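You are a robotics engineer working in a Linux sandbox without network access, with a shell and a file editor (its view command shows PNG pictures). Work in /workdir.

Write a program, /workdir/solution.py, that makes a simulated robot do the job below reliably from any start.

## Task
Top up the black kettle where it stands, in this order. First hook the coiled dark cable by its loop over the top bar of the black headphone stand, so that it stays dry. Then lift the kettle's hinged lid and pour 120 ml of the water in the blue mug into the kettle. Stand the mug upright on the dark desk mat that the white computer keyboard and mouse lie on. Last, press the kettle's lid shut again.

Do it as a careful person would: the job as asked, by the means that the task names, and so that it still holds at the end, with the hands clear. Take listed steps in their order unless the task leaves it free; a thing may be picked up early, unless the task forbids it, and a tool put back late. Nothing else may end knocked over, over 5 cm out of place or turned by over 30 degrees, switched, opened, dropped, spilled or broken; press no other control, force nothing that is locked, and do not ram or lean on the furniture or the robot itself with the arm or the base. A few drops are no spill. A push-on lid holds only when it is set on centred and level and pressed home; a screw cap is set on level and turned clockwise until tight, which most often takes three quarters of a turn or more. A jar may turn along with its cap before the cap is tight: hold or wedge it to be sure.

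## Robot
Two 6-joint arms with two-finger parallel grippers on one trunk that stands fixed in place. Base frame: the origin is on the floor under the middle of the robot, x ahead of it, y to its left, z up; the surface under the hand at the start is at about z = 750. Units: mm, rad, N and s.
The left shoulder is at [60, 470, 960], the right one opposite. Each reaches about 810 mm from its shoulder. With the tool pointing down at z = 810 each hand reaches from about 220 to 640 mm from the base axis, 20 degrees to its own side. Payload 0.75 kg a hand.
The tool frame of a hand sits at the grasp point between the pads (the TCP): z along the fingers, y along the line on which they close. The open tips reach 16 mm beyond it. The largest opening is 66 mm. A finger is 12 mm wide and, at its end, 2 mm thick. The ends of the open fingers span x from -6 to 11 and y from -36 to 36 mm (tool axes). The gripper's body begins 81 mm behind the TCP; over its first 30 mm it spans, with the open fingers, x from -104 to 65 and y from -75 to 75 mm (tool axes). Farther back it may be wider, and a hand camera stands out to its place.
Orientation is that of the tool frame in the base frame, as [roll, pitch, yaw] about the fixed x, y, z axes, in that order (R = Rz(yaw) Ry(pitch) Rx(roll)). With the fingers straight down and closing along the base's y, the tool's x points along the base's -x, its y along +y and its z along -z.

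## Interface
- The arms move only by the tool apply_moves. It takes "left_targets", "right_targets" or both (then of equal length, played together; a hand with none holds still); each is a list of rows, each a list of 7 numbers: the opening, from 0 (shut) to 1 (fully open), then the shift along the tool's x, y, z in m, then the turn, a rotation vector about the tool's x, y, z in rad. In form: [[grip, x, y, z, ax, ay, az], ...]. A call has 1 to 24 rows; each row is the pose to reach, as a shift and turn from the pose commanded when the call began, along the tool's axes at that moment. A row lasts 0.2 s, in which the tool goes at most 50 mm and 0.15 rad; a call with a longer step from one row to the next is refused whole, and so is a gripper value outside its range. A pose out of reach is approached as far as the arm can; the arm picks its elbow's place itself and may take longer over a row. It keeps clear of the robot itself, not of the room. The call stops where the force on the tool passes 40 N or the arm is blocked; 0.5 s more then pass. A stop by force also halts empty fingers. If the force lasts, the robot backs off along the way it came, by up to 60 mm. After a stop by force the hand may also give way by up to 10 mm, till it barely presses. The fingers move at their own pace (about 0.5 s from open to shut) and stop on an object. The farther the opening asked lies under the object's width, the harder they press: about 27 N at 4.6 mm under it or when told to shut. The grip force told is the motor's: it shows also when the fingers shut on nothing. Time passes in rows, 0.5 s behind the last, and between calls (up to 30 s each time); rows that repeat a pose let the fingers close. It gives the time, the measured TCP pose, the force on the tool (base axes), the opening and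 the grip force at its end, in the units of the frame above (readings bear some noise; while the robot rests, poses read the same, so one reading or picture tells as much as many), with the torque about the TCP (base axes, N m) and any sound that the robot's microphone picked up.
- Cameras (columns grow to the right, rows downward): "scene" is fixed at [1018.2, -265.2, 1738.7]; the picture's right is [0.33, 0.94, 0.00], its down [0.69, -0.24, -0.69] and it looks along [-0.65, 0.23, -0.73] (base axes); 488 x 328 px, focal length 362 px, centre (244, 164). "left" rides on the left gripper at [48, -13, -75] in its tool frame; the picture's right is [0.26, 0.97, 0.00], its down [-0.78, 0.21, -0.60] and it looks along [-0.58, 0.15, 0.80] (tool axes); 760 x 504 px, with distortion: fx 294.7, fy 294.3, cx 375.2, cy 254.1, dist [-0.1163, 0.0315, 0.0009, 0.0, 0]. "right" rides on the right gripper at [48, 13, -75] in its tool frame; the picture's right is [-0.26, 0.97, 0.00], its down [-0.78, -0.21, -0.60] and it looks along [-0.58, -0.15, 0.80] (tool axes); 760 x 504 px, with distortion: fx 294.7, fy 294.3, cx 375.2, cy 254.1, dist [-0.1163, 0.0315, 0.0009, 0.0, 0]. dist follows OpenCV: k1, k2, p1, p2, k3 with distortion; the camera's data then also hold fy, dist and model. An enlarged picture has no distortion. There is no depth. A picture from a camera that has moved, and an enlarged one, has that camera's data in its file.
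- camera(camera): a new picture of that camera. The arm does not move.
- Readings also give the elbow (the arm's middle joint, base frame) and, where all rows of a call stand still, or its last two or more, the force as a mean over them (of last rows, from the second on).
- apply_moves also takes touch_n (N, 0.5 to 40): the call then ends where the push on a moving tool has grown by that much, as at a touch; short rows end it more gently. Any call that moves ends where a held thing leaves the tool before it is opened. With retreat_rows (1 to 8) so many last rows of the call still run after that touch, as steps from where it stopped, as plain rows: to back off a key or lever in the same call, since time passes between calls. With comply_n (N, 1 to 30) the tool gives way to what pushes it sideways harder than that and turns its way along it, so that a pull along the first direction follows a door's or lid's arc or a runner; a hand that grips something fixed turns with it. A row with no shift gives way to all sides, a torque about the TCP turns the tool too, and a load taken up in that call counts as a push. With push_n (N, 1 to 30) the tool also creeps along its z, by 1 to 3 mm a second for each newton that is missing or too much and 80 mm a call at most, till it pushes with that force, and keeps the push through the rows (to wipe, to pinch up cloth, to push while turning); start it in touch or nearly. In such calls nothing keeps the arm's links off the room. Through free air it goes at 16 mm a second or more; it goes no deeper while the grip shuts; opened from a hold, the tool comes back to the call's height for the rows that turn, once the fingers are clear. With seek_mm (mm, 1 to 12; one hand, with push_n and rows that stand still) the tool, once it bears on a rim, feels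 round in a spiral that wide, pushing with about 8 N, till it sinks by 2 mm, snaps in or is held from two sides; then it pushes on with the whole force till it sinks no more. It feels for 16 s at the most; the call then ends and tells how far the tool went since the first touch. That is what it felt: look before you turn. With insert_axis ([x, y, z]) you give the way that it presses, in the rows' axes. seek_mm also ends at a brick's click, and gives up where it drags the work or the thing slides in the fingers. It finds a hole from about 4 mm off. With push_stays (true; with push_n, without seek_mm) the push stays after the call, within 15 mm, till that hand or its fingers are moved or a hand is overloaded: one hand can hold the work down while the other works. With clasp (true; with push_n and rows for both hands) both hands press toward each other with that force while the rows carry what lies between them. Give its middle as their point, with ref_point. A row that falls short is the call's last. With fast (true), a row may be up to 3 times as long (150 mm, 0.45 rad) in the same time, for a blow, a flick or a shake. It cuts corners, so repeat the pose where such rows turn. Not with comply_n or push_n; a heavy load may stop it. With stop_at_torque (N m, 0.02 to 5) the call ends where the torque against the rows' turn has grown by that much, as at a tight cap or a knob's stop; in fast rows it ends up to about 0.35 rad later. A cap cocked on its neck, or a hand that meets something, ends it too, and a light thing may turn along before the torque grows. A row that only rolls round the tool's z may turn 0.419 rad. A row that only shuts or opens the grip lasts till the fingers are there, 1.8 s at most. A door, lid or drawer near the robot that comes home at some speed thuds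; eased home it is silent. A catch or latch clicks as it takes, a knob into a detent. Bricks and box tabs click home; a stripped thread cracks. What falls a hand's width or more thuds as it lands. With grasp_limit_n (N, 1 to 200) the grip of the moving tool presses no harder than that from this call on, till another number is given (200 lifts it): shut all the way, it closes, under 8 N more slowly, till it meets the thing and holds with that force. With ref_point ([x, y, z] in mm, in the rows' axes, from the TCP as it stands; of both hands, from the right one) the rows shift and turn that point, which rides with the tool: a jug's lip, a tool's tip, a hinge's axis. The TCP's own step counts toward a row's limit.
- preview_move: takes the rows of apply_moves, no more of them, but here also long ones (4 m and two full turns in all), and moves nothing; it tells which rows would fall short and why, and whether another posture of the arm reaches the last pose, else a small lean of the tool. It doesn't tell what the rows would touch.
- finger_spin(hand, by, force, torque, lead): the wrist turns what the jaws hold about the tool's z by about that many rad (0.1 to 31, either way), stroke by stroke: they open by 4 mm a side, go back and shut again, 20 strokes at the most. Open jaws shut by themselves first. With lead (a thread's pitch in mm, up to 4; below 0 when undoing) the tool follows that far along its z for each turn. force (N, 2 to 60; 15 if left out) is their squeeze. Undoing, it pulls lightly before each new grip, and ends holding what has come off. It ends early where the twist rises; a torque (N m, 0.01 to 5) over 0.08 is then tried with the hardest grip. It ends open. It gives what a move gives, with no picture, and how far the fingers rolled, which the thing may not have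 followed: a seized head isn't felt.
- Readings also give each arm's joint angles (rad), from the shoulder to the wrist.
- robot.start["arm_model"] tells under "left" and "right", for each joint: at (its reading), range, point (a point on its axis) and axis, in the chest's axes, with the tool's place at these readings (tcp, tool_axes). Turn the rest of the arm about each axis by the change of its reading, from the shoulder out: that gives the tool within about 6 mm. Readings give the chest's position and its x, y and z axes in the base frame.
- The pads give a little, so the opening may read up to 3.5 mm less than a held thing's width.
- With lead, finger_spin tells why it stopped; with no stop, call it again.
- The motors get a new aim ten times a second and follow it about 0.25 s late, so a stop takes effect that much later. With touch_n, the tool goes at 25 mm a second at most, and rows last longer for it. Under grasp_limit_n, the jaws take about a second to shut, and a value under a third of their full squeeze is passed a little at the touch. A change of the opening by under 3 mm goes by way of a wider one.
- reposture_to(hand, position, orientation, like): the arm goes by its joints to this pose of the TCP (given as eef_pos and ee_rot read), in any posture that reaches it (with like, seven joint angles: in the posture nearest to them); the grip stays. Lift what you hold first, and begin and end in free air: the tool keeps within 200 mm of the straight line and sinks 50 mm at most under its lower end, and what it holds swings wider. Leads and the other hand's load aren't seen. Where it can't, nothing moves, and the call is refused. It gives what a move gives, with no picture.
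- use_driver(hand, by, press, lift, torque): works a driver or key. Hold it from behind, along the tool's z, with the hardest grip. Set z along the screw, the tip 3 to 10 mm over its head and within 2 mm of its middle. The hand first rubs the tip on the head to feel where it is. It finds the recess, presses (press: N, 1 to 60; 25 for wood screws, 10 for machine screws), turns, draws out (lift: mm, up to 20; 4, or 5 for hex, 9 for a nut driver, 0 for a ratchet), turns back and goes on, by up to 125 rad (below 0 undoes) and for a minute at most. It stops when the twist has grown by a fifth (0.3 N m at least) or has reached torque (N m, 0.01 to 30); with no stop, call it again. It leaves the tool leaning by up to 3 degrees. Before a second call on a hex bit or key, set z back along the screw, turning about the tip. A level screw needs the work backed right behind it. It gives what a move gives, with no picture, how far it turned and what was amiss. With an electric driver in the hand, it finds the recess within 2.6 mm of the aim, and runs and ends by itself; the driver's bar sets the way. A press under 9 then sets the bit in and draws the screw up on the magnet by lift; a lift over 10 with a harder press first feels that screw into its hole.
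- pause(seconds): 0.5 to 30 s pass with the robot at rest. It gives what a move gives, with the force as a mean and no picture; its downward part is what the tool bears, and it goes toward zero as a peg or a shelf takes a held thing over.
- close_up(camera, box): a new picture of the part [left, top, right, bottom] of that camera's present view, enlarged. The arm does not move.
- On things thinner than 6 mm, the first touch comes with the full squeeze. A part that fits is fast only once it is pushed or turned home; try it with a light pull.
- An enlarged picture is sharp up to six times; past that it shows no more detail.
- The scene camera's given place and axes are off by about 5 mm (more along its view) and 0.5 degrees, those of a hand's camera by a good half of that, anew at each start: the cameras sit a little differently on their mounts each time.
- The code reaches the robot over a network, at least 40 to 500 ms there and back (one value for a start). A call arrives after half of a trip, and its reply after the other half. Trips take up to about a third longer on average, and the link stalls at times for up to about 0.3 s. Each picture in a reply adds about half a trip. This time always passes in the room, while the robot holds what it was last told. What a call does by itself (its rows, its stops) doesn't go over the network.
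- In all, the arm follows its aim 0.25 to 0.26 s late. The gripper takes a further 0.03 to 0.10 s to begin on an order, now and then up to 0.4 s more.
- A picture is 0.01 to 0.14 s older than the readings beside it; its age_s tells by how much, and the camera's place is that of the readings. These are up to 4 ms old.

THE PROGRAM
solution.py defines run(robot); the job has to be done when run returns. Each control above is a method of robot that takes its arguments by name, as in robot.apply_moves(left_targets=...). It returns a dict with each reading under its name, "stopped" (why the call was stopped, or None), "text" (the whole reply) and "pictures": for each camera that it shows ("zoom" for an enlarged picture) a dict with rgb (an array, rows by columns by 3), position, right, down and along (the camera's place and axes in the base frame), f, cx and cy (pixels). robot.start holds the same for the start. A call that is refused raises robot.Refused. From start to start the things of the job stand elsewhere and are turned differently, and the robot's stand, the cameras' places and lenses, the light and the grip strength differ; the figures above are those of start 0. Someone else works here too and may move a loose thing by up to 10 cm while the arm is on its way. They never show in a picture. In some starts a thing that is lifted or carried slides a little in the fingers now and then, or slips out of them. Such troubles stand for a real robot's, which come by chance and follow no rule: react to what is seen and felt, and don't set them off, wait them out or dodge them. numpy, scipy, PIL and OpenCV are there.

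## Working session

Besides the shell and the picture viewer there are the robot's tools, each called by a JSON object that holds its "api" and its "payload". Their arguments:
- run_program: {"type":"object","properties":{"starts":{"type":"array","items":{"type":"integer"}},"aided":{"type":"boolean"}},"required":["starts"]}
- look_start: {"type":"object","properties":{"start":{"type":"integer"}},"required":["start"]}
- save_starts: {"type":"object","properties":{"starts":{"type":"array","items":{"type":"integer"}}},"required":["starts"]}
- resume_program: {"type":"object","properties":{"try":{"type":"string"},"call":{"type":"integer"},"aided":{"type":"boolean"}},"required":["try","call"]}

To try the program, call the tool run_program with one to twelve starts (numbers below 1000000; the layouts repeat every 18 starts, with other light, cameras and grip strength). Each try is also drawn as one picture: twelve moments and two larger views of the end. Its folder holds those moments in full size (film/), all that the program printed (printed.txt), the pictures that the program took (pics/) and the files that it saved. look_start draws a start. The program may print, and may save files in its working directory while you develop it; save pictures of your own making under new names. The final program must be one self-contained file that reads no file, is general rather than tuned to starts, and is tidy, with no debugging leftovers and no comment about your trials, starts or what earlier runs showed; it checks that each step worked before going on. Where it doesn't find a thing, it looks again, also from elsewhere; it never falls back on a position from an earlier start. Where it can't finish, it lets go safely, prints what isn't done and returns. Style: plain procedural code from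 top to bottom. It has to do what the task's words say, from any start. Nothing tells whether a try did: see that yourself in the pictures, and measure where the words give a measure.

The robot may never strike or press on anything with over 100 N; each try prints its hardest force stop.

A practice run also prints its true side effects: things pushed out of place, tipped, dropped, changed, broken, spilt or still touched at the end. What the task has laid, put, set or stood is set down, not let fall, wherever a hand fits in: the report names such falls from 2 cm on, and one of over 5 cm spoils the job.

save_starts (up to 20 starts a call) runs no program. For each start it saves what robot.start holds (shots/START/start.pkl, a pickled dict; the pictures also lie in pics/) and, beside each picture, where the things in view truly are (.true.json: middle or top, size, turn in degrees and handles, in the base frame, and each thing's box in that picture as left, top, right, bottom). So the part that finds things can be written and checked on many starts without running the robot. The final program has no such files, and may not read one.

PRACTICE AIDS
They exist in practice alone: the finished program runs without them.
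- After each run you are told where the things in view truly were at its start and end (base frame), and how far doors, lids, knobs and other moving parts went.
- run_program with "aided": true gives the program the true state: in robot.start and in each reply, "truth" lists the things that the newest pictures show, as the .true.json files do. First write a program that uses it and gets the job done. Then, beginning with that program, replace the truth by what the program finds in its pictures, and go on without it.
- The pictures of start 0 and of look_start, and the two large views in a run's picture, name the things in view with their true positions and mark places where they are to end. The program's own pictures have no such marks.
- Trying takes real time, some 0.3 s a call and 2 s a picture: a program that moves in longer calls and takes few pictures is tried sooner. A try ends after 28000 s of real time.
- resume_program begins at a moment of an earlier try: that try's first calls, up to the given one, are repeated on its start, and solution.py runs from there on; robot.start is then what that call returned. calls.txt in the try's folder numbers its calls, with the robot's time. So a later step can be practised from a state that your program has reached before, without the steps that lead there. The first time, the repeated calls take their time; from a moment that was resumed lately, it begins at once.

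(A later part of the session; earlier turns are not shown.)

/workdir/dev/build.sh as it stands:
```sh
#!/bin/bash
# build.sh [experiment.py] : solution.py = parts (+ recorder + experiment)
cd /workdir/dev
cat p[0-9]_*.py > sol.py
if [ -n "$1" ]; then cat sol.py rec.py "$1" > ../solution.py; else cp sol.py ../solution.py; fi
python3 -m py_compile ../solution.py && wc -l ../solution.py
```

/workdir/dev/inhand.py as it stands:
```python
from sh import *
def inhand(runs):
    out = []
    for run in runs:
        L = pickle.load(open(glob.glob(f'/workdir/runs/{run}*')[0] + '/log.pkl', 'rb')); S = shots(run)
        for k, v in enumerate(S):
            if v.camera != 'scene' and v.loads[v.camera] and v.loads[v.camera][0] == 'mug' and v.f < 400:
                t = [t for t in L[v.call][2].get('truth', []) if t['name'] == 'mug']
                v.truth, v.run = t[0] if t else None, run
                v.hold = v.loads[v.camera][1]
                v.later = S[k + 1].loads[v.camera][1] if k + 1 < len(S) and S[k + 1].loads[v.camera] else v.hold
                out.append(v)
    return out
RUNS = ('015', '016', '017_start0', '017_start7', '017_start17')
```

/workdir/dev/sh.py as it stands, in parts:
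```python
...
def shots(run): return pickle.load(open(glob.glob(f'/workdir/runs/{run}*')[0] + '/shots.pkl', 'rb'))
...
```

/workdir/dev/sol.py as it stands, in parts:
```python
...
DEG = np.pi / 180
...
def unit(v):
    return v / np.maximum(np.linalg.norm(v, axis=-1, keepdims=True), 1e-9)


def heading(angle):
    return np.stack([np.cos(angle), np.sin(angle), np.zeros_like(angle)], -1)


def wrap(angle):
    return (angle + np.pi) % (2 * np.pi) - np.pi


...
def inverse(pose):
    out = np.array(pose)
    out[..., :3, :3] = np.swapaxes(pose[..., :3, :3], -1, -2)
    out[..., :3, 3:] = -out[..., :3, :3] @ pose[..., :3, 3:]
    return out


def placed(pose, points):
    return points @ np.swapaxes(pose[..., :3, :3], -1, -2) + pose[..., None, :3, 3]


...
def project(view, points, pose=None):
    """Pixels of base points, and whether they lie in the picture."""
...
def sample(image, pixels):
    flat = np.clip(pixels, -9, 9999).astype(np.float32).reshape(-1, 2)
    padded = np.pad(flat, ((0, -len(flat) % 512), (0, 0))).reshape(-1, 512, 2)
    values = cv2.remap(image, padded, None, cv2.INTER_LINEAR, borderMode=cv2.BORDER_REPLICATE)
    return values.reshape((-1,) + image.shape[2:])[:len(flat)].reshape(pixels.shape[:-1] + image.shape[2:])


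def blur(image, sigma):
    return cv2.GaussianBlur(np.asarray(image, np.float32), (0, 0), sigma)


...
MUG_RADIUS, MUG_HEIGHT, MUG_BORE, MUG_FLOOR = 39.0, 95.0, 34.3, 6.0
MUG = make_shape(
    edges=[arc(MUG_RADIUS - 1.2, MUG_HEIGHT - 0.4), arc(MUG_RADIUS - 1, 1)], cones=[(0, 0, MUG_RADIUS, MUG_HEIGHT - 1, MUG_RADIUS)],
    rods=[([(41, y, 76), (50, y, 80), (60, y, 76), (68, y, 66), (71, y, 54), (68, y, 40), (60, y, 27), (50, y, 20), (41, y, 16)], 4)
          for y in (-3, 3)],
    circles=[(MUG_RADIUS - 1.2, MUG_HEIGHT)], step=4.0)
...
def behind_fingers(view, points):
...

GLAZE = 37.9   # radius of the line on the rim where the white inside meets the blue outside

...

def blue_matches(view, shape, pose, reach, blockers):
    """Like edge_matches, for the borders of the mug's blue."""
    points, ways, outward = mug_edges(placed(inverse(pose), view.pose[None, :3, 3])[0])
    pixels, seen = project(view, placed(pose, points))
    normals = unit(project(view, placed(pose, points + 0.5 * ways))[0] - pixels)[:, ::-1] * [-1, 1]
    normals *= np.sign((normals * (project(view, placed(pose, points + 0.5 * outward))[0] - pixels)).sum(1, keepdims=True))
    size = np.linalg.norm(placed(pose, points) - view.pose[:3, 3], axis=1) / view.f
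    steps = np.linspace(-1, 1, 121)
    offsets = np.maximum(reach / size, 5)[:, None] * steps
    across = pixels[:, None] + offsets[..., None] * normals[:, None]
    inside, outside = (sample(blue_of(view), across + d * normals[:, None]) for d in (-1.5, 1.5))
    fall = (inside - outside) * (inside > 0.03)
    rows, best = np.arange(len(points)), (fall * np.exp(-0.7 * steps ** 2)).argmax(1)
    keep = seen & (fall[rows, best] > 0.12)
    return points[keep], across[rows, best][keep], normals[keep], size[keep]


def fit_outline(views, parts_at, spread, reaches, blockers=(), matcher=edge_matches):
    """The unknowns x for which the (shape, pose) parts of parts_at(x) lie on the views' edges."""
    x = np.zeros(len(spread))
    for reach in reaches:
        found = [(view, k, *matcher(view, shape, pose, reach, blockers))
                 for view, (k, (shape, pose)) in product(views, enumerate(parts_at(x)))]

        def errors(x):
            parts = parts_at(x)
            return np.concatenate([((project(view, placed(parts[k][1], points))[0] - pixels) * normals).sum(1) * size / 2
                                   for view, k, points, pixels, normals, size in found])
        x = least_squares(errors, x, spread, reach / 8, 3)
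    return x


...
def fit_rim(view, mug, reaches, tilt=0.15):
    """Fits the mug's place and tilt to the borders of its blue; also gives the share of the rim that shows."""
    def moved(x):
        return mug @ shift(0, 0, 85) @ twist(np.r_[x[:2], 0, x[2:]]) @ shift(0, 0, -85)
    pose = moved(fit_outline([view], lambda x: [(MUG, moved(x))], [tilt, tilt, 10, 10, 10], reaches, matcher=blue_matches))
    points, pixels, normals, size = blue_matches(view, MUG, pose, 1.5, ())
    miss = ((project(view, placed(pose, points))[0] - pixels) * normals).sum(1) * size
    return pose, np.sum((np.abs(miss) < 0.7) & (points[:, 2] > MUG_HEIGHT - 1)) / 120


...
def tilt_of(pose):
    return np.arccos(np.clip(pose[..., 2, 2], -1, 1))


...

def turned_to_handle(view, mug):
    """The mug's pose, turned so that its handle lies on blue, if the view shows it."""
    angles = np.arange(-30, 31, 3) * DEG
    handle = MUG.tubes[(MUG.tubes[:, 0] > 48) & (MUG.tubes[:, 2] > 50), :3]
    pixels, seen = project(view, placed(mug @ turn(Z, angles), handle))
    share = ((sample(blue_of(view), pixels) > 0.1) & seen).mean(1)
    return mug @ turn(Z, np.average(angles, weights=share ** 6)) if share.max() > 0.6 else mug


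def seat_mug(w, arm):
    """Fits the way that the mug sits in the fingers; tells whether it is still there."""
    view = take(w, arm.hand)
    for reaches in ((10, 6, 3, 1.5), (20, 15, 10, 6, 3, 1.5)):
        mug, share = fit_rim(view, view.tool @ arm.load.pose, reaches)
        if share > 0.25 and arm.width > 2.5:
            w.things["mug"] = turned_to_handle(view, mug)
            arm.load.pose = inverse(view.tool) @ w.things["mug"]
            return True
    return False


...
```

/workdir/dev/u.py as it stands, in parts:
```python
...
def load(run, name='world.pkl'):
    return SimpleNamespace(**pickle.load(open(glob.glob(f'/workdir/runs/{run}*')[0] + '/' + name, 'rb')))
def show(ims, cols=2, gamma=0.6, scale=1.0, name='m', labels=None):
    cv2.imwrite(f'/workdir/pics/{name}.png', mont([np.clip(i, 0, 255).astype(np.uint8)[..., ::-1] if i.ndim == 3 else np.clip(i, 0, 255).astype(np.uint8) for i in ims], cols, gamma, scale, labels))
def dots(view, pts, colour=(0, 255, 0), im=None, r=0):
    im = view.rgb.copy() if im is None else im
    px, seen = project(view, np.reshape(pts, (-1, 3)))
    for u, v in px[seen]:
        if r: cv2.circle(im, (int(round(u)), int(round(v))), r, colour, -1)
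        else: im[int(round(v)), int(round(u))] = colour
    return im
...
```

```bash
cd /workdir/dev && cat t33.py t34.py sh.py rec.py; cat > t35.py <<'EOF'
from inhand import *
V = inhand(RUNS)
for k, v in enumerate(V):
    t = v.truth
    print(k, v.run, v.call, v.camera, 'y', round(v.hold[1,3]), 'truth tilt', t and t.get('tilt'), 'fit', round(tilt_of(v.tool @ v.later)/DEG,1), t and {k: t[k] for k in t if k not in ('name','box')})
EOF
python3 t35.py | cut -c1-220
```

```text
from lay import *
import sol
def table(w, arm, side, asides, lean=30, show=3, minbend=0):
    hold = shift(6.5, 35.5 * side, -10) @ turn(Y, np.pi - lean * DEG) @ turn(Z, -side * np.pi / 2 - np.pi) @ shift(0, 0, -MUG_HEIGHT)
    tool = inverse(hold)
    toward, aside, least = grid(np.arange(0, 360, 5), asides, np.array([30, 45, 60, 80, 100]) / DEG)
    choices = np.column_stack([toward, wrap(np.arctan2(tool[1, 3], tool[0, 3]) + np.pi + aside), least])
    q, room = joint_path(arm, pouring(w.things['kettle'], choices, np.array([40, 48, 56, 64, 73]) * DEG) @ tool)
    ok = np.flatnonzero(room > 0)
    if not len(ok): return print('   none')
    sol.LOADS['body'] = LOADS['mug'][:-16]
    load = SimpleNamespace(name='body', pose=hold)
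    c1 = clearance(w, arm, q[ok], 8, touched=['kettle'], load=load, skip=['mug']).min(-1); c2 = clearance(w, arm, q[ok], 8, load=load, skip=['mug']).min(-1)
    bend = (q[ok, :, 2].min(1) - arm.crank) / DEG; pitch = q[ok, :, 4].min(1) / DEG
    v = np.minimum(bend, 55) - 55 + np.minimum(pitch - 25, 0) + np.minimum(c1 - 20, 0) - least[ok] / 10 - np.abs(aside[ok] / DEG) / 15 - 1000 * (c1 < 8) - 1000 * (c2 < 2)
    for k in np.argsort(-v)[:show]:
        print(f'   {arm.hand} side {side} v {v[k]:.0f} toward {toward[ok[k]] / DEG:.0f} aside {aside[ok[k]] / DEG:.0f} least {least[ok[k]]:.0f} bend {bend[k]:.0f} pitch {pitch[k]:.0f} clear {c1[k]:.0f} {c2[k]:.0f} roll move {np.ptp(q[ok[k], :, 3]) / DEG:.0f}')
if __name__ == '__main__':
  for n in (0, 7, 17, 10, 5, 1, 2):
    w = layout(n); w.mat = None; w.lid = LID_OPEN
    print(n, xyyaw(w.things['kettle']).round())
    for hand, arm in w.arms.items():
        for side in (-1, 1): table(w, arm, side, np.arange(-60, 61, 10), show=1)
from inhand import *
ims = []
for v in inhand(RUNS):
    if (v.run, v.call) in (('015', 15), ('015', 19), ('016', 19), ('016', 27), ('017_start0', 124), ('017_start0', 134), ('017_start7', 101), ('017_start7', 108), ('017_start17', 108), ('017_start17', 120)):
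        mug = v.tool @ v.later
        out = heading(np.arange(0, 360, 0.5) * DEG); r = np.arange(48, 26, -0.2)
        P = placed(mug, (r[:, None, None] * out + 94.3 * Z).reshape(-1, 3))
        im = sample(v.rgb, project(v, P)[0]).reshape(len(r), -1, 3).copy(); im[50, ::6] = (255, 0, 0)
        ims.append(im)
show(ims, 2, 0.8, 1.0)
#!/usr/bin/env python3
"""sh.py run call... : the program's views with the things drawn in"""
from u import *
def shots(run): return pickle.load(open(glob.glob(f'/workdir/runs/{run}*')[0] + '/shots.pkl', 'rb'))
def drawn(v, later=None, gamma=0.6):
    src = later or v
    parts = []
    held = [l[0] for l in src.loads.values() if l]
    for n, p in src.things.items():
        if n not in held: parts.append((SHAPES[n], p))
    if 'kettle' in src.things: parts.append((LID, lid_pose(src.things['kettle'], src.lid)))
    if v.camera != 'scene' and src.loads[v.camera]: parts.append((SHAPES[src.loads[v.camera][0]], v.tool @ src.loads[v.camera][1]))
    im = (255 * (v.rgb / 255.) ** gamma).astype(np.uint8)
    for shape, pose in parts:
        for u_, v_ in visible_outline(v, shape, pose)[1]: im[int(round(v_)), int(round(u_))] = (0, 255, 0)
    return im
if __name__ == '__main__':
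    S = shots(sys.argv[1]); calls = list(map(int, sys.argv[2:]))
    ims = [drawn(v, S[min(k + 1, len(S) - 1)] if os.environ.get('LATER') else None) for k, v in enumerate(S) if v.call in calls]
    n = len(ims)
    show(ims, 2 if n <= 4 else 3, 1.0, 1.0 if n <= 4 else 0.72, labels=[str(v.call) for v in S if v.call in calls])


# ======================= development only
import pickle, time, sys, traceback
np.set_printoptions(suppress=True, linewidth=200, precision=2)
class Recorder:
    def __init__(self, robot):
        self.robot, self.start, self.Refused, self.log = robot, robot.start, robot.Refused, []
        self.truth = {}
        self.keep('start', {}, robot.start)
    def keep(self, name, kw, r):
        self.last = r
        for t in r.get('truth', []): self.truth[t['name'] + (' top' if 'top' in t else '')] = t
        self.log.append((name, kw, {k: v for k, v in r.items() if k not in ('pictures', 'scene', 'left', 'right', 'zoom')},
                         {c: {k: v for k, v in p.items() if k != 'rgb'} for c, p in r.get('pictures', {}).items()}))
    def __getattr__(self, name):
        def call(**kw):
            r = getattr(self.robot, name)(**kw)
            self.keep(name, kw, r)
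            if r.get('stopped'): print('  STOP call', len(self.log) - 1, r['stopped'])
            for line in r['text'].split('\n'):
                if 'sound' in line or 'hear' in line: print('  SOUND call', len(self.log) - 1, line)
            return r
        return call
    def save(self):
        pickle.dump(self.log, open('log.pkl', 'wb'))
def dump_world(w, name):
    d = {k: v for k, v in vars(w).items() if k != 'robot'}
    for v in w.views: v.cache = {}
    pickle.dump(d, open(name, 'wb'))
def truth_pose(robot, name):
    key = {'cable': 'coiled cable', 'stand': 'headphone stand top', 'lid': 'kettle lid'}.get(name, name)
    t = robot.truth.get(key)
    return {k: v for k, v in t.items() if k in ('centre', 'top', 'yaw', 'tilt', 'now', 'foot_top_z', 'pivot') or k not in ('name', 'size', 'box', 'handles', 'moves', 'axis', 'shut_open')} if t else None
def status(w, arm, label, *names):
    r = w.robot.last; h = arm.hand
    print(f'[{len(w.robot.log) - 1}]', label, 't', r.get('time'), 'tcp', tool_now(arm)[:3, 3], 'F', r.get(h + '_force'), 'T', r.get(h + '_wrist_torque'), 'w', arm.width, r.get(h + '_finger_force'), *[truth_pose(w.robot, n) for n in names])
def checkpoint(w, name):
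    print('CHECKPOINT', name, 'call', len(w.robot.log) - 1)
    w.truth = w.robot.truth
    dump_world(w, name + '.pkl')
def restore(robot, path):
    w = SimpleNamespace(**pickle.load(open(path, 'rb'))); w.robot = robot
    robot.truth.update({k: v for k, v in w.truth.items() if k not in robot.truth})
    return w
def xyyaw(p): return np.array([p[0, 3], p[1, 3], np.arctan2(p[1, 0], p[0, 0]) / DEG])
0 015 13 left y -34 truth tilt 10 fit 7.4 {'centre': [362.0, 166.0, 803.0], 'size': [116.0, 78.0, 95.0], 'yaw': 83.0, 'tilt': 10, 'foot_top_z': [744.0, 861.0], 'handles': [[369.0, 219.0, 804.0]]}
1 015 15 left y -32 truth tilt 3 fit 1.4 {'centre': [366.0, 168.0, 842.0], 'size': [116.0, 78.0, 95.0], 'yaw': 82.0, 'tilt': 3, 'foot_top_z': [791.0, 893.0], 'handles': [[373.0, 222.0, 847.0]]}
2 015 19 left y -32 truth tilt 34 fit 32.9 {'centre': [292.0, -27.0, 1009.0], 'size': [116.0, 78.0, 95.0], 'yaw': 82.0, 'tilt': 34, 'foot_top_z': [936.0, 1082.0], 'handles': [[304.0, 26.0, 1002.0]]}
3 015 29 left y -34 truth tilt 6 fit 4.5 {'centre': [317.0, -27.0, 1029.0], 'size': [116.0, 78.0, 95.0], 'yaw': 75.0, 'tilt': 6, 'foot_top_z': [975.0, 1084.0], 'handles': [[331.0, 25.0, 1032.0]]}
4 015 33 left y -41 truth tilt 35 fit 33.1 {'centre': [287.0, -38.0, 1006.0], 'size': [116.0, 78.0, 95.0], 'yaw': 105.0, 'tilt': 35, 'foot_top_z': [939.0, 1073.0], 'handles': [[277.0, 15.0, 1007.0]]}
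5 015 43 left y -43 truth tilt 9 fit 6.4 {'centre': [312.0, -35.0, 1036.0], 'size': [116.0, 78.0, 95.0], 'yaw': 103.0, 'tilt': 9, 'foot_top_z': [980.0, 1092.0], 'handles': [[301.0, 18.0, 1040.0]]}
6 015 48 left y -43 truth tilt 3 fit 0.6 {'centre': [637.0, 496.0, 861.0], 'size': [116.0, 78.0, 95.0], 'yaw': 159.0, 'tilt': 3, 'foot_top_z': [810.0, 912.0], 'handles': [[587.0, 515.0, 867.0]]}
7 015 50 left y -44 truth tilt 2 fit 0.1 {'centre': [638.0, 498.0, 815.0], 'size': [116.0, 78.0, 95.0], 'yaw': 159.0, 'tilt': 2, 'foot_top_z': [764.0, 865.0], 'handles': [[588.0, 517.0, 821.0]]}
8 016 3 left y -32 truth tilt 1 fit 0.7 {'centre': [366.0, 168.0, 904.0], 'size': [116.0, 78.0, 95.0], 'yaw': 82.0, 'tilt': 1, 'foot_top_z': [855.0, 953.0], 'handles': [[374.0, 222.0, 911.0]]}
9 016 7 left y -33 truth tilt 2 fit 0.3 {'centre': [366.0, 171.0, 888.0], 'size': [116.0, 78.0, 95.0], 'yaw': 82.0, 'tilt': 2, 'foot_top_z': [839.0, 937.0], 'handles': [[374.0, 224.0, 895.0]]}
10 016 14 left y -33 truth tilt 29 fit 31.4 {'centre': [459.0, 155.0, 971.0], 'size': [116.0, 78.0, 95.0], 'yaw': -114.0, 'tilt': 29, 'foot_top_z': [910.0, 1032.0], 'handles': [[434.0, 107.0, 978.0]]}
11 016 19 left y -38 truth tilt 64 fit 67.5 {'centre': [463.0, 152.0, 962.0], 'size': [116.0, 78.0, 95.0], 'yaw': -115.0, 'tilt': 64, 'foot_top_z': [904.0, 1019.0], 'handles': [[434.0, 106.0, 967.0]]}
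12 016 22 left y -39 truth tilt 67 fit 69.6 {'centre': [463.0, 151.0, 963.0], 'size': [116.0, 78.0, 95.0], 'yaw': -116.0, 'tilt': 67, 'foot_top_z': [906.0, 1019.0], 'handles': [[433.0, 106.0, 968.0]]}
13 016 27 left y -41 truth tilt 7 fit 5.6 {'centre': [441.0, 168.0, 961.0], 'size': [116.0, 78.0, 95.0], 'yaw': -115.0, 'tilt': 7, 'foot_top_z': [906.0, 1015.0], 'handles': [[418.0, 119.0, 966.0]]}
14 016 30 left y -43 truth tilt 34 fit 34.3 {'centre': [463.0, 150.0, 962.0], 'size': [116.0, 78.0, 95.0], 'yaw': -114.0, 'tilt': 34, 'foot_top_z': [900.0, 1023.0], 'handles': [[437.0, 103.0, 968.0]]}
15 016 35 left y -43 truth tilt 70 fit 71.4 {'centre': [461.0, 150.0, 966.0], 'size': [116.0, 78.0, 95.0], 'yaw': -116.0, 'tilt': 70, 'foot_top_z': [910.0, 1023.0], 'handles': [[431.0, 106.0, 973.0]]}
16 016 38 left y -43 truth tilt 73 fit 73.7 {'centre': [460.0, 151.0, 968.0], 'size': [116.0, 78.0, 95.0], 'yaw': -117.0, 'tilt': 73, 'foot_top_z': [913.0, 1023.0], 'handles': [[429.0, 106.0, 974.0]]}
17 016 43 left y -43 truth tilt 7 fit 5.9 {'centre': [441.0, 167.0, 962.0], 'size': [116.0, 78.0, 95.0], 'yaw': -114.0, 'tilt': 7, 'foot_top_z': [909.0, 1015.0], 'handles': [[418.0, 118.0, 968.0]]}
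18 016 51 left y -45 truth tilt 2 fit 0.8 {'centre': [637.0, 496.0, 858.0], 'size': [116.0, 78.0, 95.0], 'yaw': 160.0, 'tilt': 2, 'foot_top_z': [808.0, 908.0], 'handles': [[586.0, 515.0, 864.0]]}
19 016 53 left y -46 truth tilt 3 fit 1.2 {'centre': [640.0, 496.0, 823.0], 'size': [116.0, 78.0, 95.0], 'yaw': 160.0, 'tilt': 3, 'foot_top_z': [772.0, 874.0], 'handles': [[590.0, 515.0, 828.0]]}
20 017_start0 93 left y -34 truth tilt 4 fit 2.0 {'centre': [371.0, 233.0, 808.0], 'size': [116.0, 78.0, 95.0], 'yaw': -121.0, 'tilt': 4, 'foot_top_z': [756.0, 860.0], 'handles': [[343.0, 187.0, 813.0]]}
21 017_start0 95 left y -34 truth tilt 2 fit 0.4 {'centre': [369.0, 235.0, 846.0], 'size': [116.0, 78.0, 95.0], 'yaw': -121.0, 'tilt': 2, 'foot_top_z': [795.0, 896.0], 'handles': [[341.0, 189.0, 852.0]]}
22 017_start0 101 left y -33 truth tilt 2 fit 0.3 {'centre': [314.0, 84.0, 855.0], 'size': [116.0, 78.0, 95.0], 'yaw': 100.0, 'tilt': 2, 'foot_top_z': [805.0, 905.0], 'handles': [[305.0, 137.0, 861.0]]}
23 017_start0 103 left y -34 truth tilt 2 fit 0.5 {'centre': [315.0, 84.0, 814.0], 'size': [116.0, 78.0, 95.0], 'yaw': 100.0, 'tilt': 2, 'foot_top_z': [764.0, 863.0], 'handles': [[306.0, 137.0, 820.0]]}
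24 017_start0 122 right y -33 truth tilt 3 fit 1.8 {'centre': [316.0, 81.0, 799.0], 'size': [116.0, 78.0, 95.0], 'yaw': 97.0, 'tilt': 3, 'foot_top_z': [750.0, 848.0], 'handles': [[309.0, 134.0, 807.0]]}
25 017_start0 124 right y -32 truth tilt 10 fit 4.7 {'centre': [326.0, 84.0, 829.0], 'size': [116.0, 78.0, 95.0], 'yaw': 90.0, 'tilt': 10, 'foot_top_z': [773.0, 884.0], 'handles': [[325.0, 137.0, 839.0]]}
26 017_start0 129 right y -29 truth tilt 37 fit 35.5 {'centre': [514.0, -87.0, 994.0], 'size': [116.0, 78.0, 95.0], 'yaw': 95.0, 'tilt': 37, 'foot_top_z': [923.0, 1066.0], 'handles': [[505.0, -34.0, 990.0]]}
27 017_start0 134 right y -31 truth tilt 66 fit 68.3 {'centre': [513.0, -85.0, 998.0], 'size': [116.0, 78.0, 95.0], 'yaw': 85.0, 'tilt': 66, 'foot_top_z': [926.0, 1069.0], 'handles': [[510.0, -33.0, 983.0]]}
28 017_start7 99 left y 33 truth tilt 11 fit 2.0 {'centre': [331.0, 234.0, 806.0], 'size': [116.0, 78.0, 95.0], 'yaw': 7.0, 'tilt': 11, 'foot_top_z': [750.0, 861.0], 'handles': [[385.0, 239.0, 812.0]]}
29 017_start7 101 left y 35 truth tilt 10 fit 0.5 {'centre': [333.0, 233.0, 844.0], 'size': [116.0, 78.0, 95.0], 'yaw': 7.0, 'tilt': 10, 'foot_top_z': [790.0, 898.0], 'handles': [[387.0, 238.0, 853.0]]}
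30 017_start7 108 left y 34 truth tilt 44 fit 35.8 {'centre': [489.0, -76.0, 1009.0], 'size': [116.0, 78.0, 95.0], 'yaw': -152.0, 'tilt': 44, 'foot_top_z': [942.0, 1075.0], 'handles': [[439.0, -97.0, 1009.0]]}
31 017_start7 115 left y 34 truth tilt 45 fit 35.7 {'centre': [477.0, -84.0, 1001.0], 'size': [116.0, 78.0, 95.0], 'yaw': -150.0, 'tilt': 45, 'foot_top_z': [936.0, 1066.0], 'handles': [[428.0, -105.0, 1010.0]]}
32 017_start7 122 left y 33 truth tilt 48 fit 37.8 {'centre': [481.0, -78.0, 1020.0], 'size': [116.0, 78.0, 95.0], 'yaw': -155.0, 'tilt': 48, 'foot_top_z': [958.0, 1083.0], 'handles': [[431.0, -96.0, 1027.0]]}
33 017_start7 129 left y 36 truth tilt 46 fit 39.2 {'centre': [478.0, -85.0, 1013.0], 'size': [116.0, 78.0, 95.0], 'yaw': -151.0, 'tilt': 46, 'foot_top_z': [947.0, 1080.0], 'handles': [[429.0, -105.0, 1024.0]]}
34 017_start17 93 left y 34 truth tilt 4 fit 3.8 {'centre': [373.0, 325.0, 809.0], 'size': [116.0, 78.0, 95.0], 'yaw': 77.0, 'tilt': 4, 'foot_top_z': [757.0, 862.0], 'handles': [[385.0, 377.0, 814.0]]}
35 017_start17 95 left y 36 truth tilt 2 fit 0.8 {'centre': [371.0, 327.0, 848.0], 'size': [116.0, 78.0, 95.0], 'yaw': 77.0, 'tilt': 2, 'foot_top_z': [799.0, 897.0], 'handles': [[384.0, 380.0, 856.0]]}
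36 017_start17 103 left y 34 truth tilt 43 fit 36.2 {'centre': [424.0, -17.0, 1033.0], 'size': [116.0, 78.0, 95.0], 'yaw': 111.0, 'tilt': 43, 'foot_top_z': [959.0, 1107.0], 'handles': [[400.0, 30.0, 1025.0]]}
37 017_start17 108 left y 36 truth tilt 71 fit 66.8 {'centre': [426.0, -11.0, 1063.0], 'size': [116.0, 78.0, 95.0], 'yaw': 111.0, 'tilt': 71, 'foot_top_z': [1004.0, 1122.0], 'handles': [[400.0, 36.0, 1059.0]]}
38 017_start17 120 left y 37 truth tilt 10 fit 6.8 {'centre': [594.0, 555.0, 845.0], 'size': [116.0, 78.0, 95.0], 'yaw': 145.0, 'tilt': 10, 'foot_top_z': [785.0, 904.0], 'handles': [[550.0, 585.0, 843.0]]}
39 017_start17 122 left y 33 truth tilt 4 fit 0.6 {'centre': [589.0, 555.0, 810.0], 'size': [116.0, 78.0, 95.0], 'yaw': 145.0, 'tilt': 4, 'foot_top_z': [758.0, 862.0], 'handles': [[545.0, 586.0, 814.0]]}
```

```bash
cd /workdir/dev && cat > t36.py <<'EOF'
from inhand import *
V = inhand(RUNS)
ims = []
for k in (11, 25, 27, 29, 30, 37):
    v = V[k]
    mug = v.tool @ v.later
    im = (255 * (v.rgb / 255.) ** 0.7).astype(np.uint8)
    im = dots(v, placed(mug, GLAZE * heading(np.arange(0, 360, 4) * DEG) + 94.3 * Z), (255, 0, 0), im)
    ims.append(im)
show(ims, 2, 1.0, 0.95, labels=['11', '25', '27', '29', '30', '37'])
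EOF
python3 t36.py
```

```text
(no output)
```

View /workdir/pics/m.png

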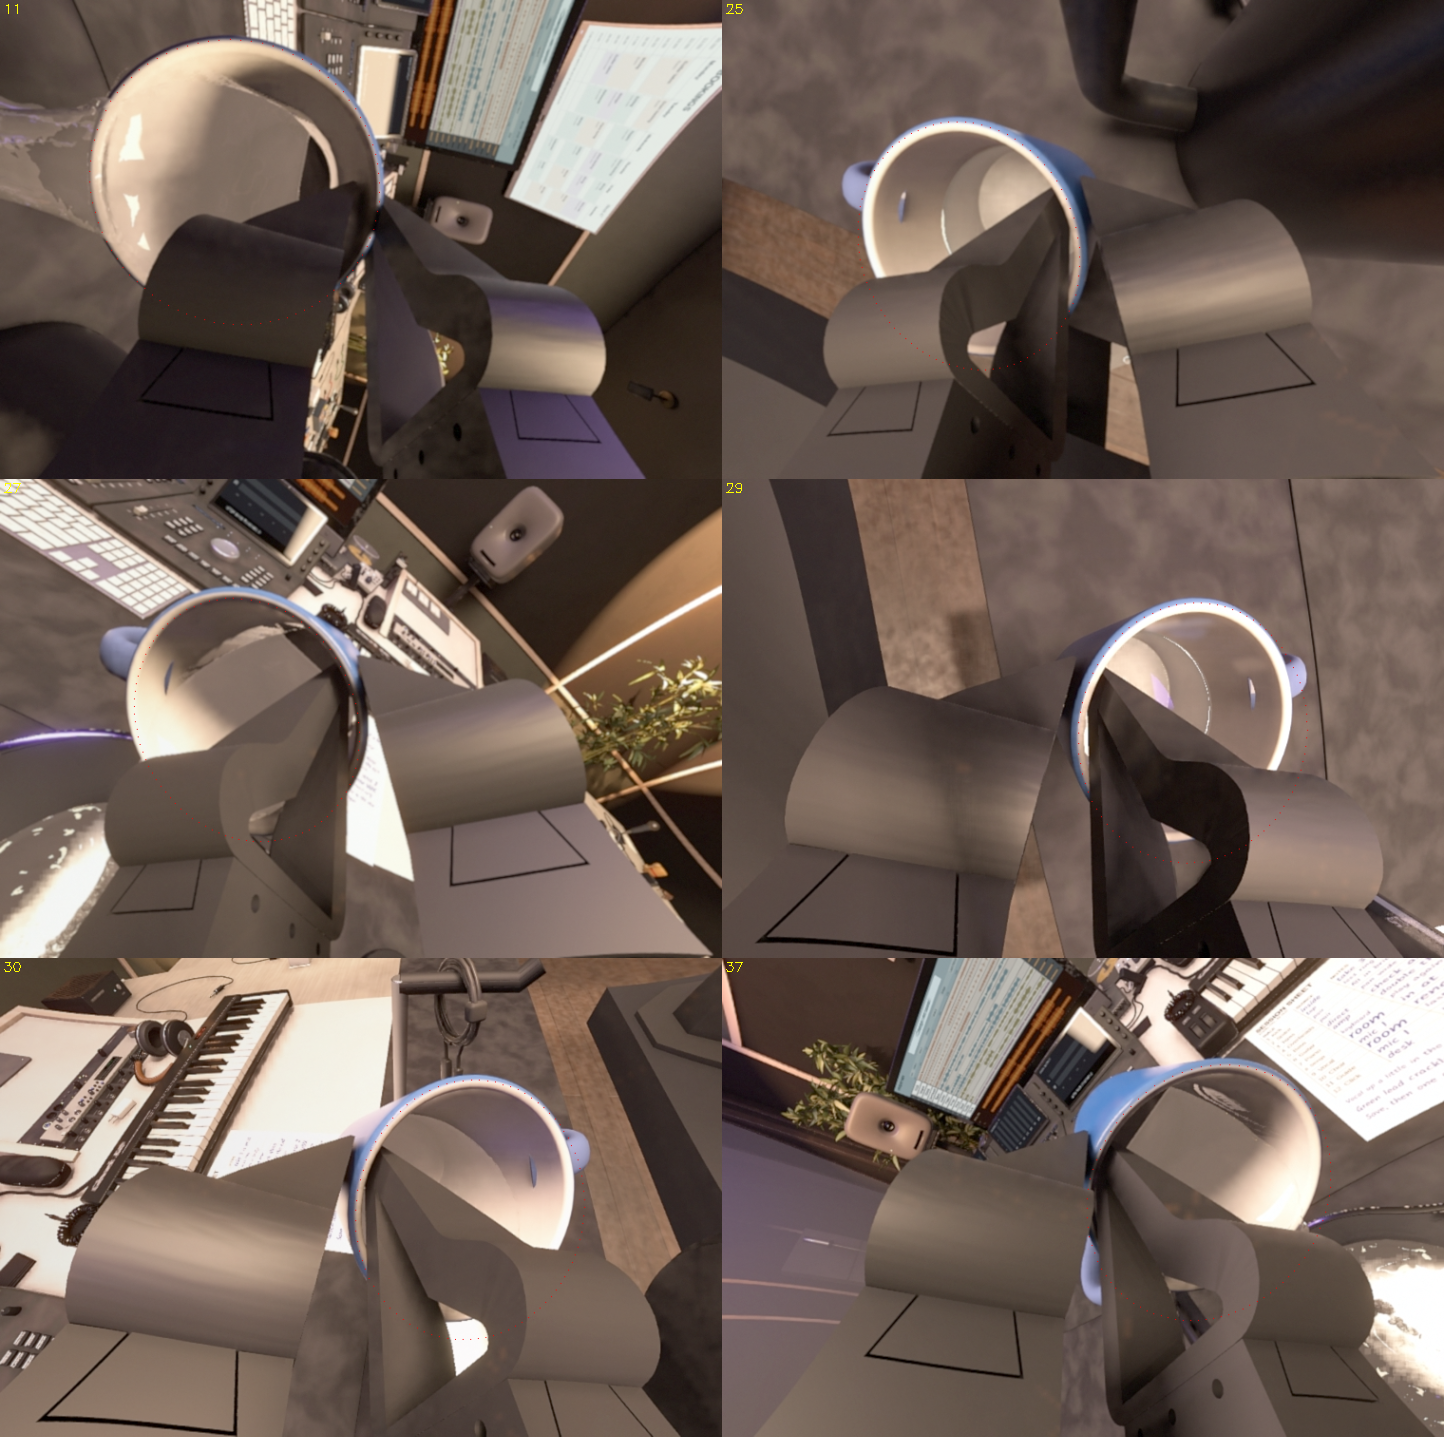

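```bash
cd /workdir/dev && cat > t37.py <<'EOF'
from inhand import *
ims = []; lab = []
for run in RUNS:
    S = shots(run)
    for v in S:
        if v.camera == 'scene' and any(l and l[0] == 'mug' for l in v.loads.values()):
            ims.append((255 * (v.rgb / 255.) ** 0.7).astype(np.uint8)); lab.append(f'{run} {v.call} f{v.f:.0f}')
show(ims[:9], 3, 1.0, 0.8, labels=lab[:9]); print(lab, ims[0].shape)
EOF
python3 t37.py
```

```text
['015 20 f1013', '015 34 f1013', '016 15 f1013', '016 31 f1013', '017_start0 130 f1007', '017_start7 109 f989', '017_start7 116 f989', '017_start7 123 f989', '017_start7 130 f989', '017_start17 104 f955'] (328, 488, 3)
```

View /workdir/pics/m.png

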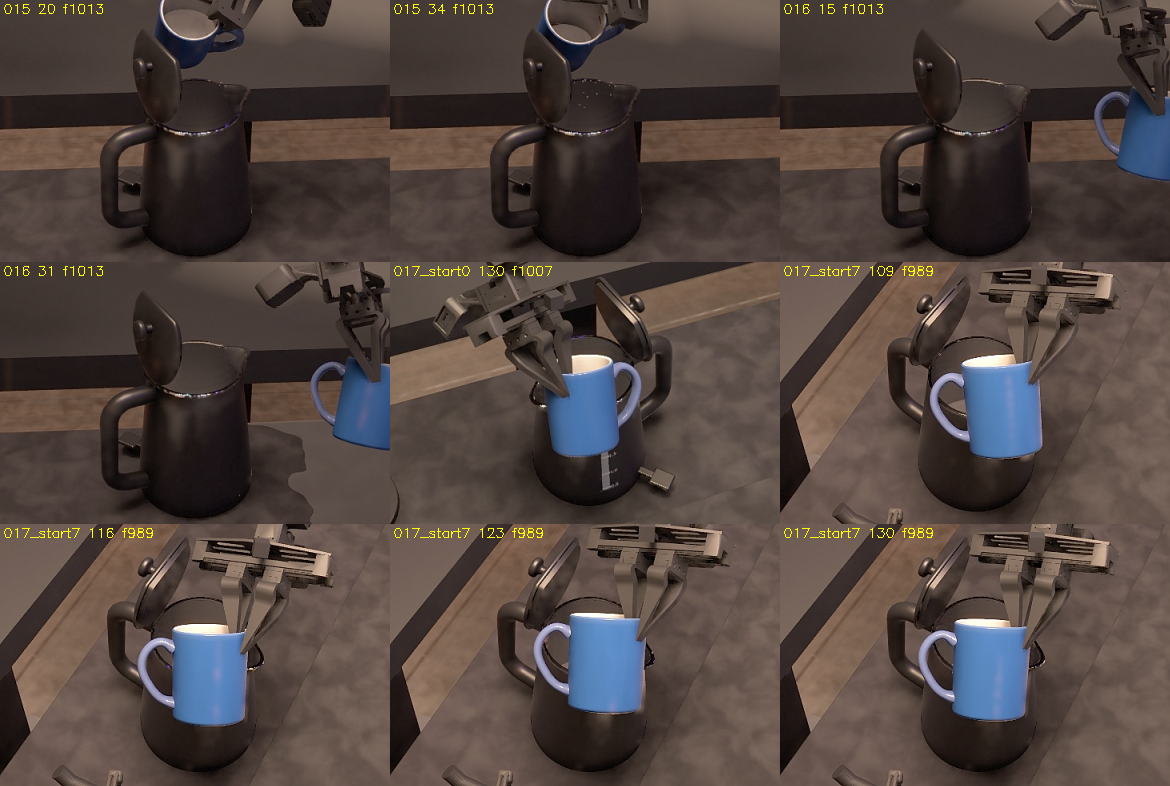

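```bash
cd /workdir/dev && cat > t38.py <<'EOF'
from inhand import *
ims = []
for run, call, box in (('017_start7', 116, (160, 110, 340, 270)), ('017_start0', 130, (170, 100, 350, 260)), ('016', 31, (340, 90, 488, 250)), ('015', 20, (150, 0, 330, 160))):
    v = next(v for v in shots(run) if v.call == call)
    im = np.zeros((160, 180, 3), np.uint8); c = v.rgb[box[1]:box[3], box[0]:box[2]]; im[:, :c.shape[1]] = c
    ims.append(cv2.resize(im, None, fx=3, fy=3, interpolation=cv2.INTER_CUBIC))
show(ims, 2, 0.7, 1.0)
EOF
python3 t38.py; ls /workdir/runs; python3 - <<'EOF'
import json,glob
for n in (0,2):
    for f in glob.glob(f'/workdir/shots/{n}/pics/*scene*.true.json'):
        for t in json.load(open(f))['things']:
            if any(k in t['name'] for k in ('mat','keyb','mouse')): print(n, t)
EOF
```

```text
002_start0
003_start4
003_start7
004_start0
004_start15
005_start0
006_start0
007_start0
008_start0
009_start0
010_start0
011_start0
012_start0
013_start2
014_start2
015_start2
016_start2
017_start0
017_start17
017_start7
0 {'name': 'desk mat', 'centre': [716.0, 305.0, 751.0], 'size': [1200.0, 326.0, 3.0], 'yaw': -91.0, 'tilt': 0, 'foot_top_z': [750.0, 753.0], 'box': [177, 195, 488, 328]}
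2 {'name': 'desk mat', 'centre': [716.0, 255.0, 751.0], 'size': [1200.0, 326.0, 3.0], 'yaw': -91.0, 'tilt': 0, 'foot_top_z': [750.0, 753.0], 'box': [123, 255, 488, 328]}
```

View /workdir/pics/m.png

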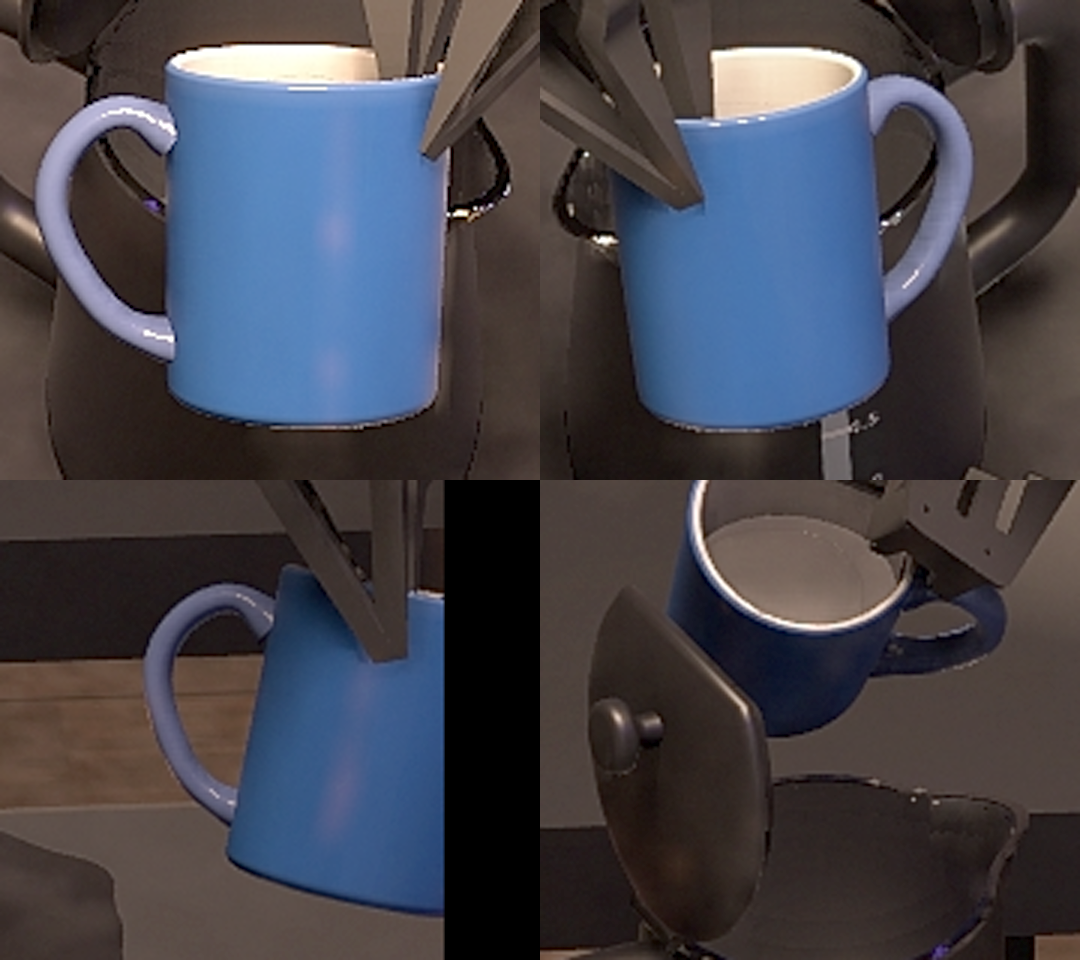

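```bash
cd /workdir/dev && python3 - <<'EOF'
s = open('p3_things.py').read()
a = s.index('GLAZE = 37.9'); b = s.index('def fit_outline')
new = '''# The mug's rounded rim and foot as (radius of the ring, its height, radius of the rounding, angle up to which it is blue).
MUG_LIP, MUG_FOOT = (36.75, 92.7, 2.3, 60 * DEG), (33.0, 5.0, 5.0)


def mug_edges(eye):
    """The mug's outline for an eye, in its own axes: points, directions, ways across, and where blue lies behind and white ahead."""
    out, edges = heading(np.arange(0, 360, 3) * DEG), []
    for ring, height, rounding, *glaze in (MUG_LIP, MUG_FOOT):
        toward = np.arctan2(eye[2] - height, out @ eye - ring)
        span = np.arccos(np.minimum(rounding / np.hypot(eye[2] - height, out @ eye - ring), 1))
        if glaze:
            angle = glaze[0] + np.clip(0, wrap(toward - glaze[0]) - span, wrap(toward - glaze[0]) + span)
            shown, side = (angle > 0) & ((angle <= glaze[0]) | (eye[2] > MUG_HEIGHT + 15)), np.sign(glaze[0] - angle)
        else:
            angle = wrap(toward - span * np.sign(wrap(toward + np.pi / 4)))
            shown, side = np.abs(angle + np.pi / 4) < 0.7, np.ones(len(out))
        normal = np.cos(angle)[:, None] * out + np.sin(angle)[:, None] * Z
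        across = np.cross(normal, np.cross(Z, out)) * (side == 0)[:, None] + side[:, None] * normal
        edges.append(np.column_stack([ring * out + height * Z + rounding * normal, np.cross(Z, out), across, side >= 0, side <= 0])[shown])
    if np.hypot(*eye[:2]) > 1.2 * MUG_RADIUS:
        for side in heading(np.arctan2(eye[1], eye[0]) + np.array([-1, 1]) * np.arccos(MUG_RADIUS / np.hypot(*eye[:2]))):
            edges.append([(*(MUG_RADIUS - TAPER * (MUG_LIP[1] - z)) * side[:2], z, *Z, *side, 1, 0) for z in range(8, 90, 2)])
    return np.split(np.vstack(edges), [3, 6, 9, 10], axis=1)
TAPER = 0.012


def blue_and_white(view):
    if "colours" not in view.cache:
        colour = blur(view.rgb, 0.8)
        view.cache["colours"] = np.dstack([colour[..., 2] - colour[..., 0], 0.5 * colour[..., 0]]) / (blur(colour.mean(-1), 12) + 12)[..., None]
    return view.cache["colours"]


def mug_matches(view, shape, pose, reach, blockers):
    """Like edge_matches, for the borders of the mug's blue outside and of its white rim."""
    points, ways, outward, blue, white = mug_edges(placed(inverse(pose), view.pose[None, :3, 3])[0])
    pixels, seen = project(view, placed(pose, points))
    normals = unit(project(view, placed(pose, points + 0.5 * ways))[0] - pixels)[:, ::-1] * [-1, 1]
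    normals *= np.sign((normals * (project(view, placed(pose, points + 0.5 * outward))[0] - pixels)).sum(1, keepdims=True))
    size = np.linalg.norm(placed(pose, points) - view.pose[:3, 3], axis=1) / view.f
    steps = np.linspace(-1, 1, 121)
    across = pixels[:, None] + (np.maximum(reach / size, 5)[:, None] * steps)[..., None] * normals[:, None]
    behind, ahead = (sample(blue_and_white(view), across + d * normals[:, None]) for d in (-1.5, 1.5))
    fall = (blue * (behind - ahead)[..., 0] * (behind[..., 0] > 0.03) + white * (ahead - behind)[..., 1] * (ahead[..., 0] < 0.15))
    rows, best = np.arange(len(points)), (fall * np.exp(-0.7 * steps ** 2)).argmax(1)
    keep = seen & (fall[rows, best] > 0.12) & ~behind_fingers(view, placed(pose, points))
    return points[keep], across[rows, best][keep], normals[keep], size[keep]


'''
s = s[:a] + new + s[b:]
s = s.replace('blue_matches', 'mug_matches').replace('(points[:, 2] > MUG_HEIGHT - 1)', '(points[:, 2] > MUG_LIP[1])')
open('p3_things.py', 'w').write(s)
s = open('p8_mug.py').read()
a = s.index('def turned_to_handle'); b = s.index('def seat_mug')
s = s[:a] + s[b:]
s = s.replace('turned_to_handle(view, mug)', 'mug')
open('p8_mug.py', 'w').write(s)
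EOF
./build.sh; cat > t39.py <<'EOF'
from inhand import *
import sol
V = inhand(RUNS)
def true_axis(t):
    # the handle and the middle of the box give one more direction; tilt alone is compared here
    return t['tilt']
if __name__ == '__main__':
  ims = []
  for k, v in enumerate(V):
    v.cache = {}
    mug, share = fit_rim(v, v.tool @ v.hold, (12, 8, 5, 3, 1.5, 1))
    hold = inverse(v.tool) @ mug
    print(k, v.run, v.call, v.camera, round(v.hold[1,3]), 'true', v.truth['tilt'], 'old', round(tilt_of(v.tool @ v.later)/DEG,1), 'new', round(tilt_of(mug)/DEG,1), 'share', round(share, 2), placed(hold, np.array([[0,0,95.]]))[0], hold[:3, 2])
    if k in (11, 25, 27, 29, 30, 37):
        im = (255 * (v.rgb / 255.) ** 0.7).astype(np.uint8)
        im = dots(v, placed(mug, mug_edges(placed(inverse(mug), v.pose[None, :3, 3])[0])[0]), (255, 0, 0), im)
        for u_, v_ in mug_matches(v, MUG, mug, 1.5, ())[1]: im[int(round(v_)), int(round(u_))] = (0, 255, 0)
        ims.append(im[20:380, 70:690])
  show(ims, 2, 1.0, 1.1)
EOF
python3 t39.py
```

```text
1806 ../solution.py
0 015 13 left -34 true 10 old 7.4 new 4.8 share 0.57 [  4.12 -37.25  -4.73] [ 0.5  -0.03 -0.86]
1 015 15 left -32 true 3 old 1.4 new 1.4 share 0.56 [  3.73 -36.92  -6.73] [ 0.46 -0.05 -0.89]
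2 015 19 left -32 true 34 old 32.9 new 33.5 share 0.51 [  4.45 -36.67  -7.78] [ 0.46 -0.03 -0.89]
3 015 29 left -34 true 6 old 4.5 new 5.2 share 0.6 [  7.16 -35.6  -10.27] [ 0.44  0.04 -0.9 ]
4 015 33 left -41 true 35 old 33.1 new 34.3 share 0.54 [  6.93 -35.12  -9.78] [ 0.43  0.07 -0.9 ]
5 015 43 left -43 true 9 old 6.4 new 6.2 share 0.58 [  7.08 -35.02  -9.1 ] [ 0.43  0.09 -0.9 ]
6 015 48 left -43 true 3 old 0.6 new 1.0 share 0.58 [  6.71 -35.04  -9.07] [ 0.42  0.09 -0.9 ]
7 015 50 left -44 true 2 old 0.1 new 0.2 share 0.58 [  6.77 -34.99  -8.97] [ 0.43  0.09 -0.9 ]
8 016 3 left -32 true 1 old 0.7 new 0.4 share 0.57 [  3.97 -36.83  -7.15] [ 0.46 -0.05 -0.89]
9 016 7 left -33 true 2 old 0.3 new 0.5 share 0.57 [  3.97 -36.82  -6.93] [ 0.46 -0.04 -0.88]
10 016 14 left -33 true 29 old 31.4 new 31.4 share 0.59 [  6.75 -35.79 -10.08] [ 0.44  0.02 -0.9 ]
11 016 19 left -38 true 64 old 67.5 new 67.5 share 0.59 [  7.55 -35.36 -11.26] [ 0.42  0.04 -0.91]
12 016 22 left -39 true 67 old 69.6 new 69.2 share 0.58 [  7.51 -34.85 -11.31] [ 0.41  0.07 -0.91]
13 016 27 left -41 true 7 old 5.6 new 5.7 share 0.58 [  7.34 -35.1   -9.85] [ 0.43  0.08 -0.9 ]
14 016 30 left -43 true 34 old 34.3 new 34.0 share 0.58 [  7.19 -35.12  -9.58] [ 0.42  0.08 -0.9 ]
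15 016 35 left -43 true 70 old 71.4 new 71.1 share 0.58 [  7.49 -34.74 -11.05] [ 0.4   0.09 -0.91]
16 016 38 left -43 true 73 old 73.7 new 72.9 share 0.57 [  7.36 -34.47 -11.07] [ 0.4   0.1  -0.91]
17 016 43 left -43 true 7 old 5.9 new 5.8 share 0.57 [  7.59 -34.75 -10.43] [ 0.4   0.11 -0.91]
18 016 51 left -45 true 2 old 0.8 new 0.9 share 0.57 [  7.29 -34.73 -10.02] [ 0.41  0.11 -0.91]
19 016 53 left -46 true 3 old 1.2 new 1.5 share 0.57 [  7.25 -34.69  -9.96] [ 0.4   0.12 -0.91]
20 017_start0 93 left -34 true 4 old 2.0 new 1.7 share 0.62 [  6.11 -36.22  -8.08] [ 0.55 -0.03 -0.84]
21 017_start0 95 left -34 true 2 old 0.4 new 0.6 share 0.62 [  5.89 -36.26  -8.3 ] [ 0.54 -0.03 -0.84]
22 017_start0 101 left -33 true 2 old 0.3 new 0.5 share 0.62 [  5.85 -36.31  -8.25] [ 0.53 -0.03 -0.85]
23 017_start0 103 left -34 true 2 old 0.5 new 0.3 share 0.62 [  5.84 -36.34  -8.11] [ 0.53 -0.03 -0.84]
24 017_start0 122 right -33 true 3 old 1.8 new 2.0 share 0.5 [  5.92 -33.74 -10.48] [ 0.53 -0.01 -0.85]
25 017_start0 124 right -32 true 10 old 4.7 new 10.1 share 0.48 [  5.04 -36.05  -5.99] [ 0.38 -0.07 -0.92]
26 017_start0 129 right -29 true 37 old 35.5 new 37.9 share 0.48 [  6.45 -34.82  -9.08] [ 0.4  -0.07 -0.91]
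27 017_start0 134 right -31 true 66 old 68.3 new 67.4 share 0.48 [  8.16 -33.53 -10.36] [ 0.39 -0.   -0.92]
28 017_start7 99 left 33 true 11 old 2.0 new 2.1 share 0.49 [ 4.39 41.16  3.07] [ 0.54 -0.   -0.84]
29 017_start7 101 left 35 true 10 old 0.5 new 1.9 share 0.47 [ 4.77 41.27  2.96] [ 0.55  0.   -0.83]
30 017_start7 108 left 34 true 44 old 35.8 new 35.4 share 0.43 [ 5.51 39.95  0.51] [ 0.54 -0.01 -0.84]
31 017_start7 115 left 34 true 45 old 35.7 new 34.8 share 0.38 [ 5.89 40.13 -0.72] [ 0.55  0.02 -0.84]
32 017_start7 122 left 33 true 48 old 37.8 new 48.5 share 0.45 [  5.23  34.71 -12.21] [ 0.31  0.09 -0.95]
33 017_start7 129 left 36 true 46 old 39.2 new 46.2 share 0.47 [  4.98  34.93 -11.3 ] [ 0.3   0.07 -0.95]
34 017_start17 93 left 34 true 4 old 3.8 new 3.9 share 0.46 [  6.83  34.31 -11.09] [ 0.51  0.03 -0.86]
35 017_start17 95 left 36 true 2 old 0.8 new 1.8 share 0.47 [  6.48  34.55 -10.03] [ 0.5   0.02 -0.87]
36 017_start17 103 left 34 true 43 old 36.2 new 41.0 share 0.49 [ 7.33 37.39 -4.65] [ 0.24 -0.01 -0.97]
37 017_start17 108 left 36 true 71 old 66.8 new 70.8 share 0.48 [ 7.94 36.2  -6.72] [ 0.22 -0.   -0.97]
38 017_start17 120 left 37 true 10 old 6.8 new 10.5 share 0.48 [ 7.51 36.36 -6.35] [ 0.22  0.01 -0.98]
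39 017_start17 122 left 33 true 4 old 0.6 new 4.5 share 0.48 [ 7.48 36.4  -6.32] [ 0.22  0.01 -0.98]
```

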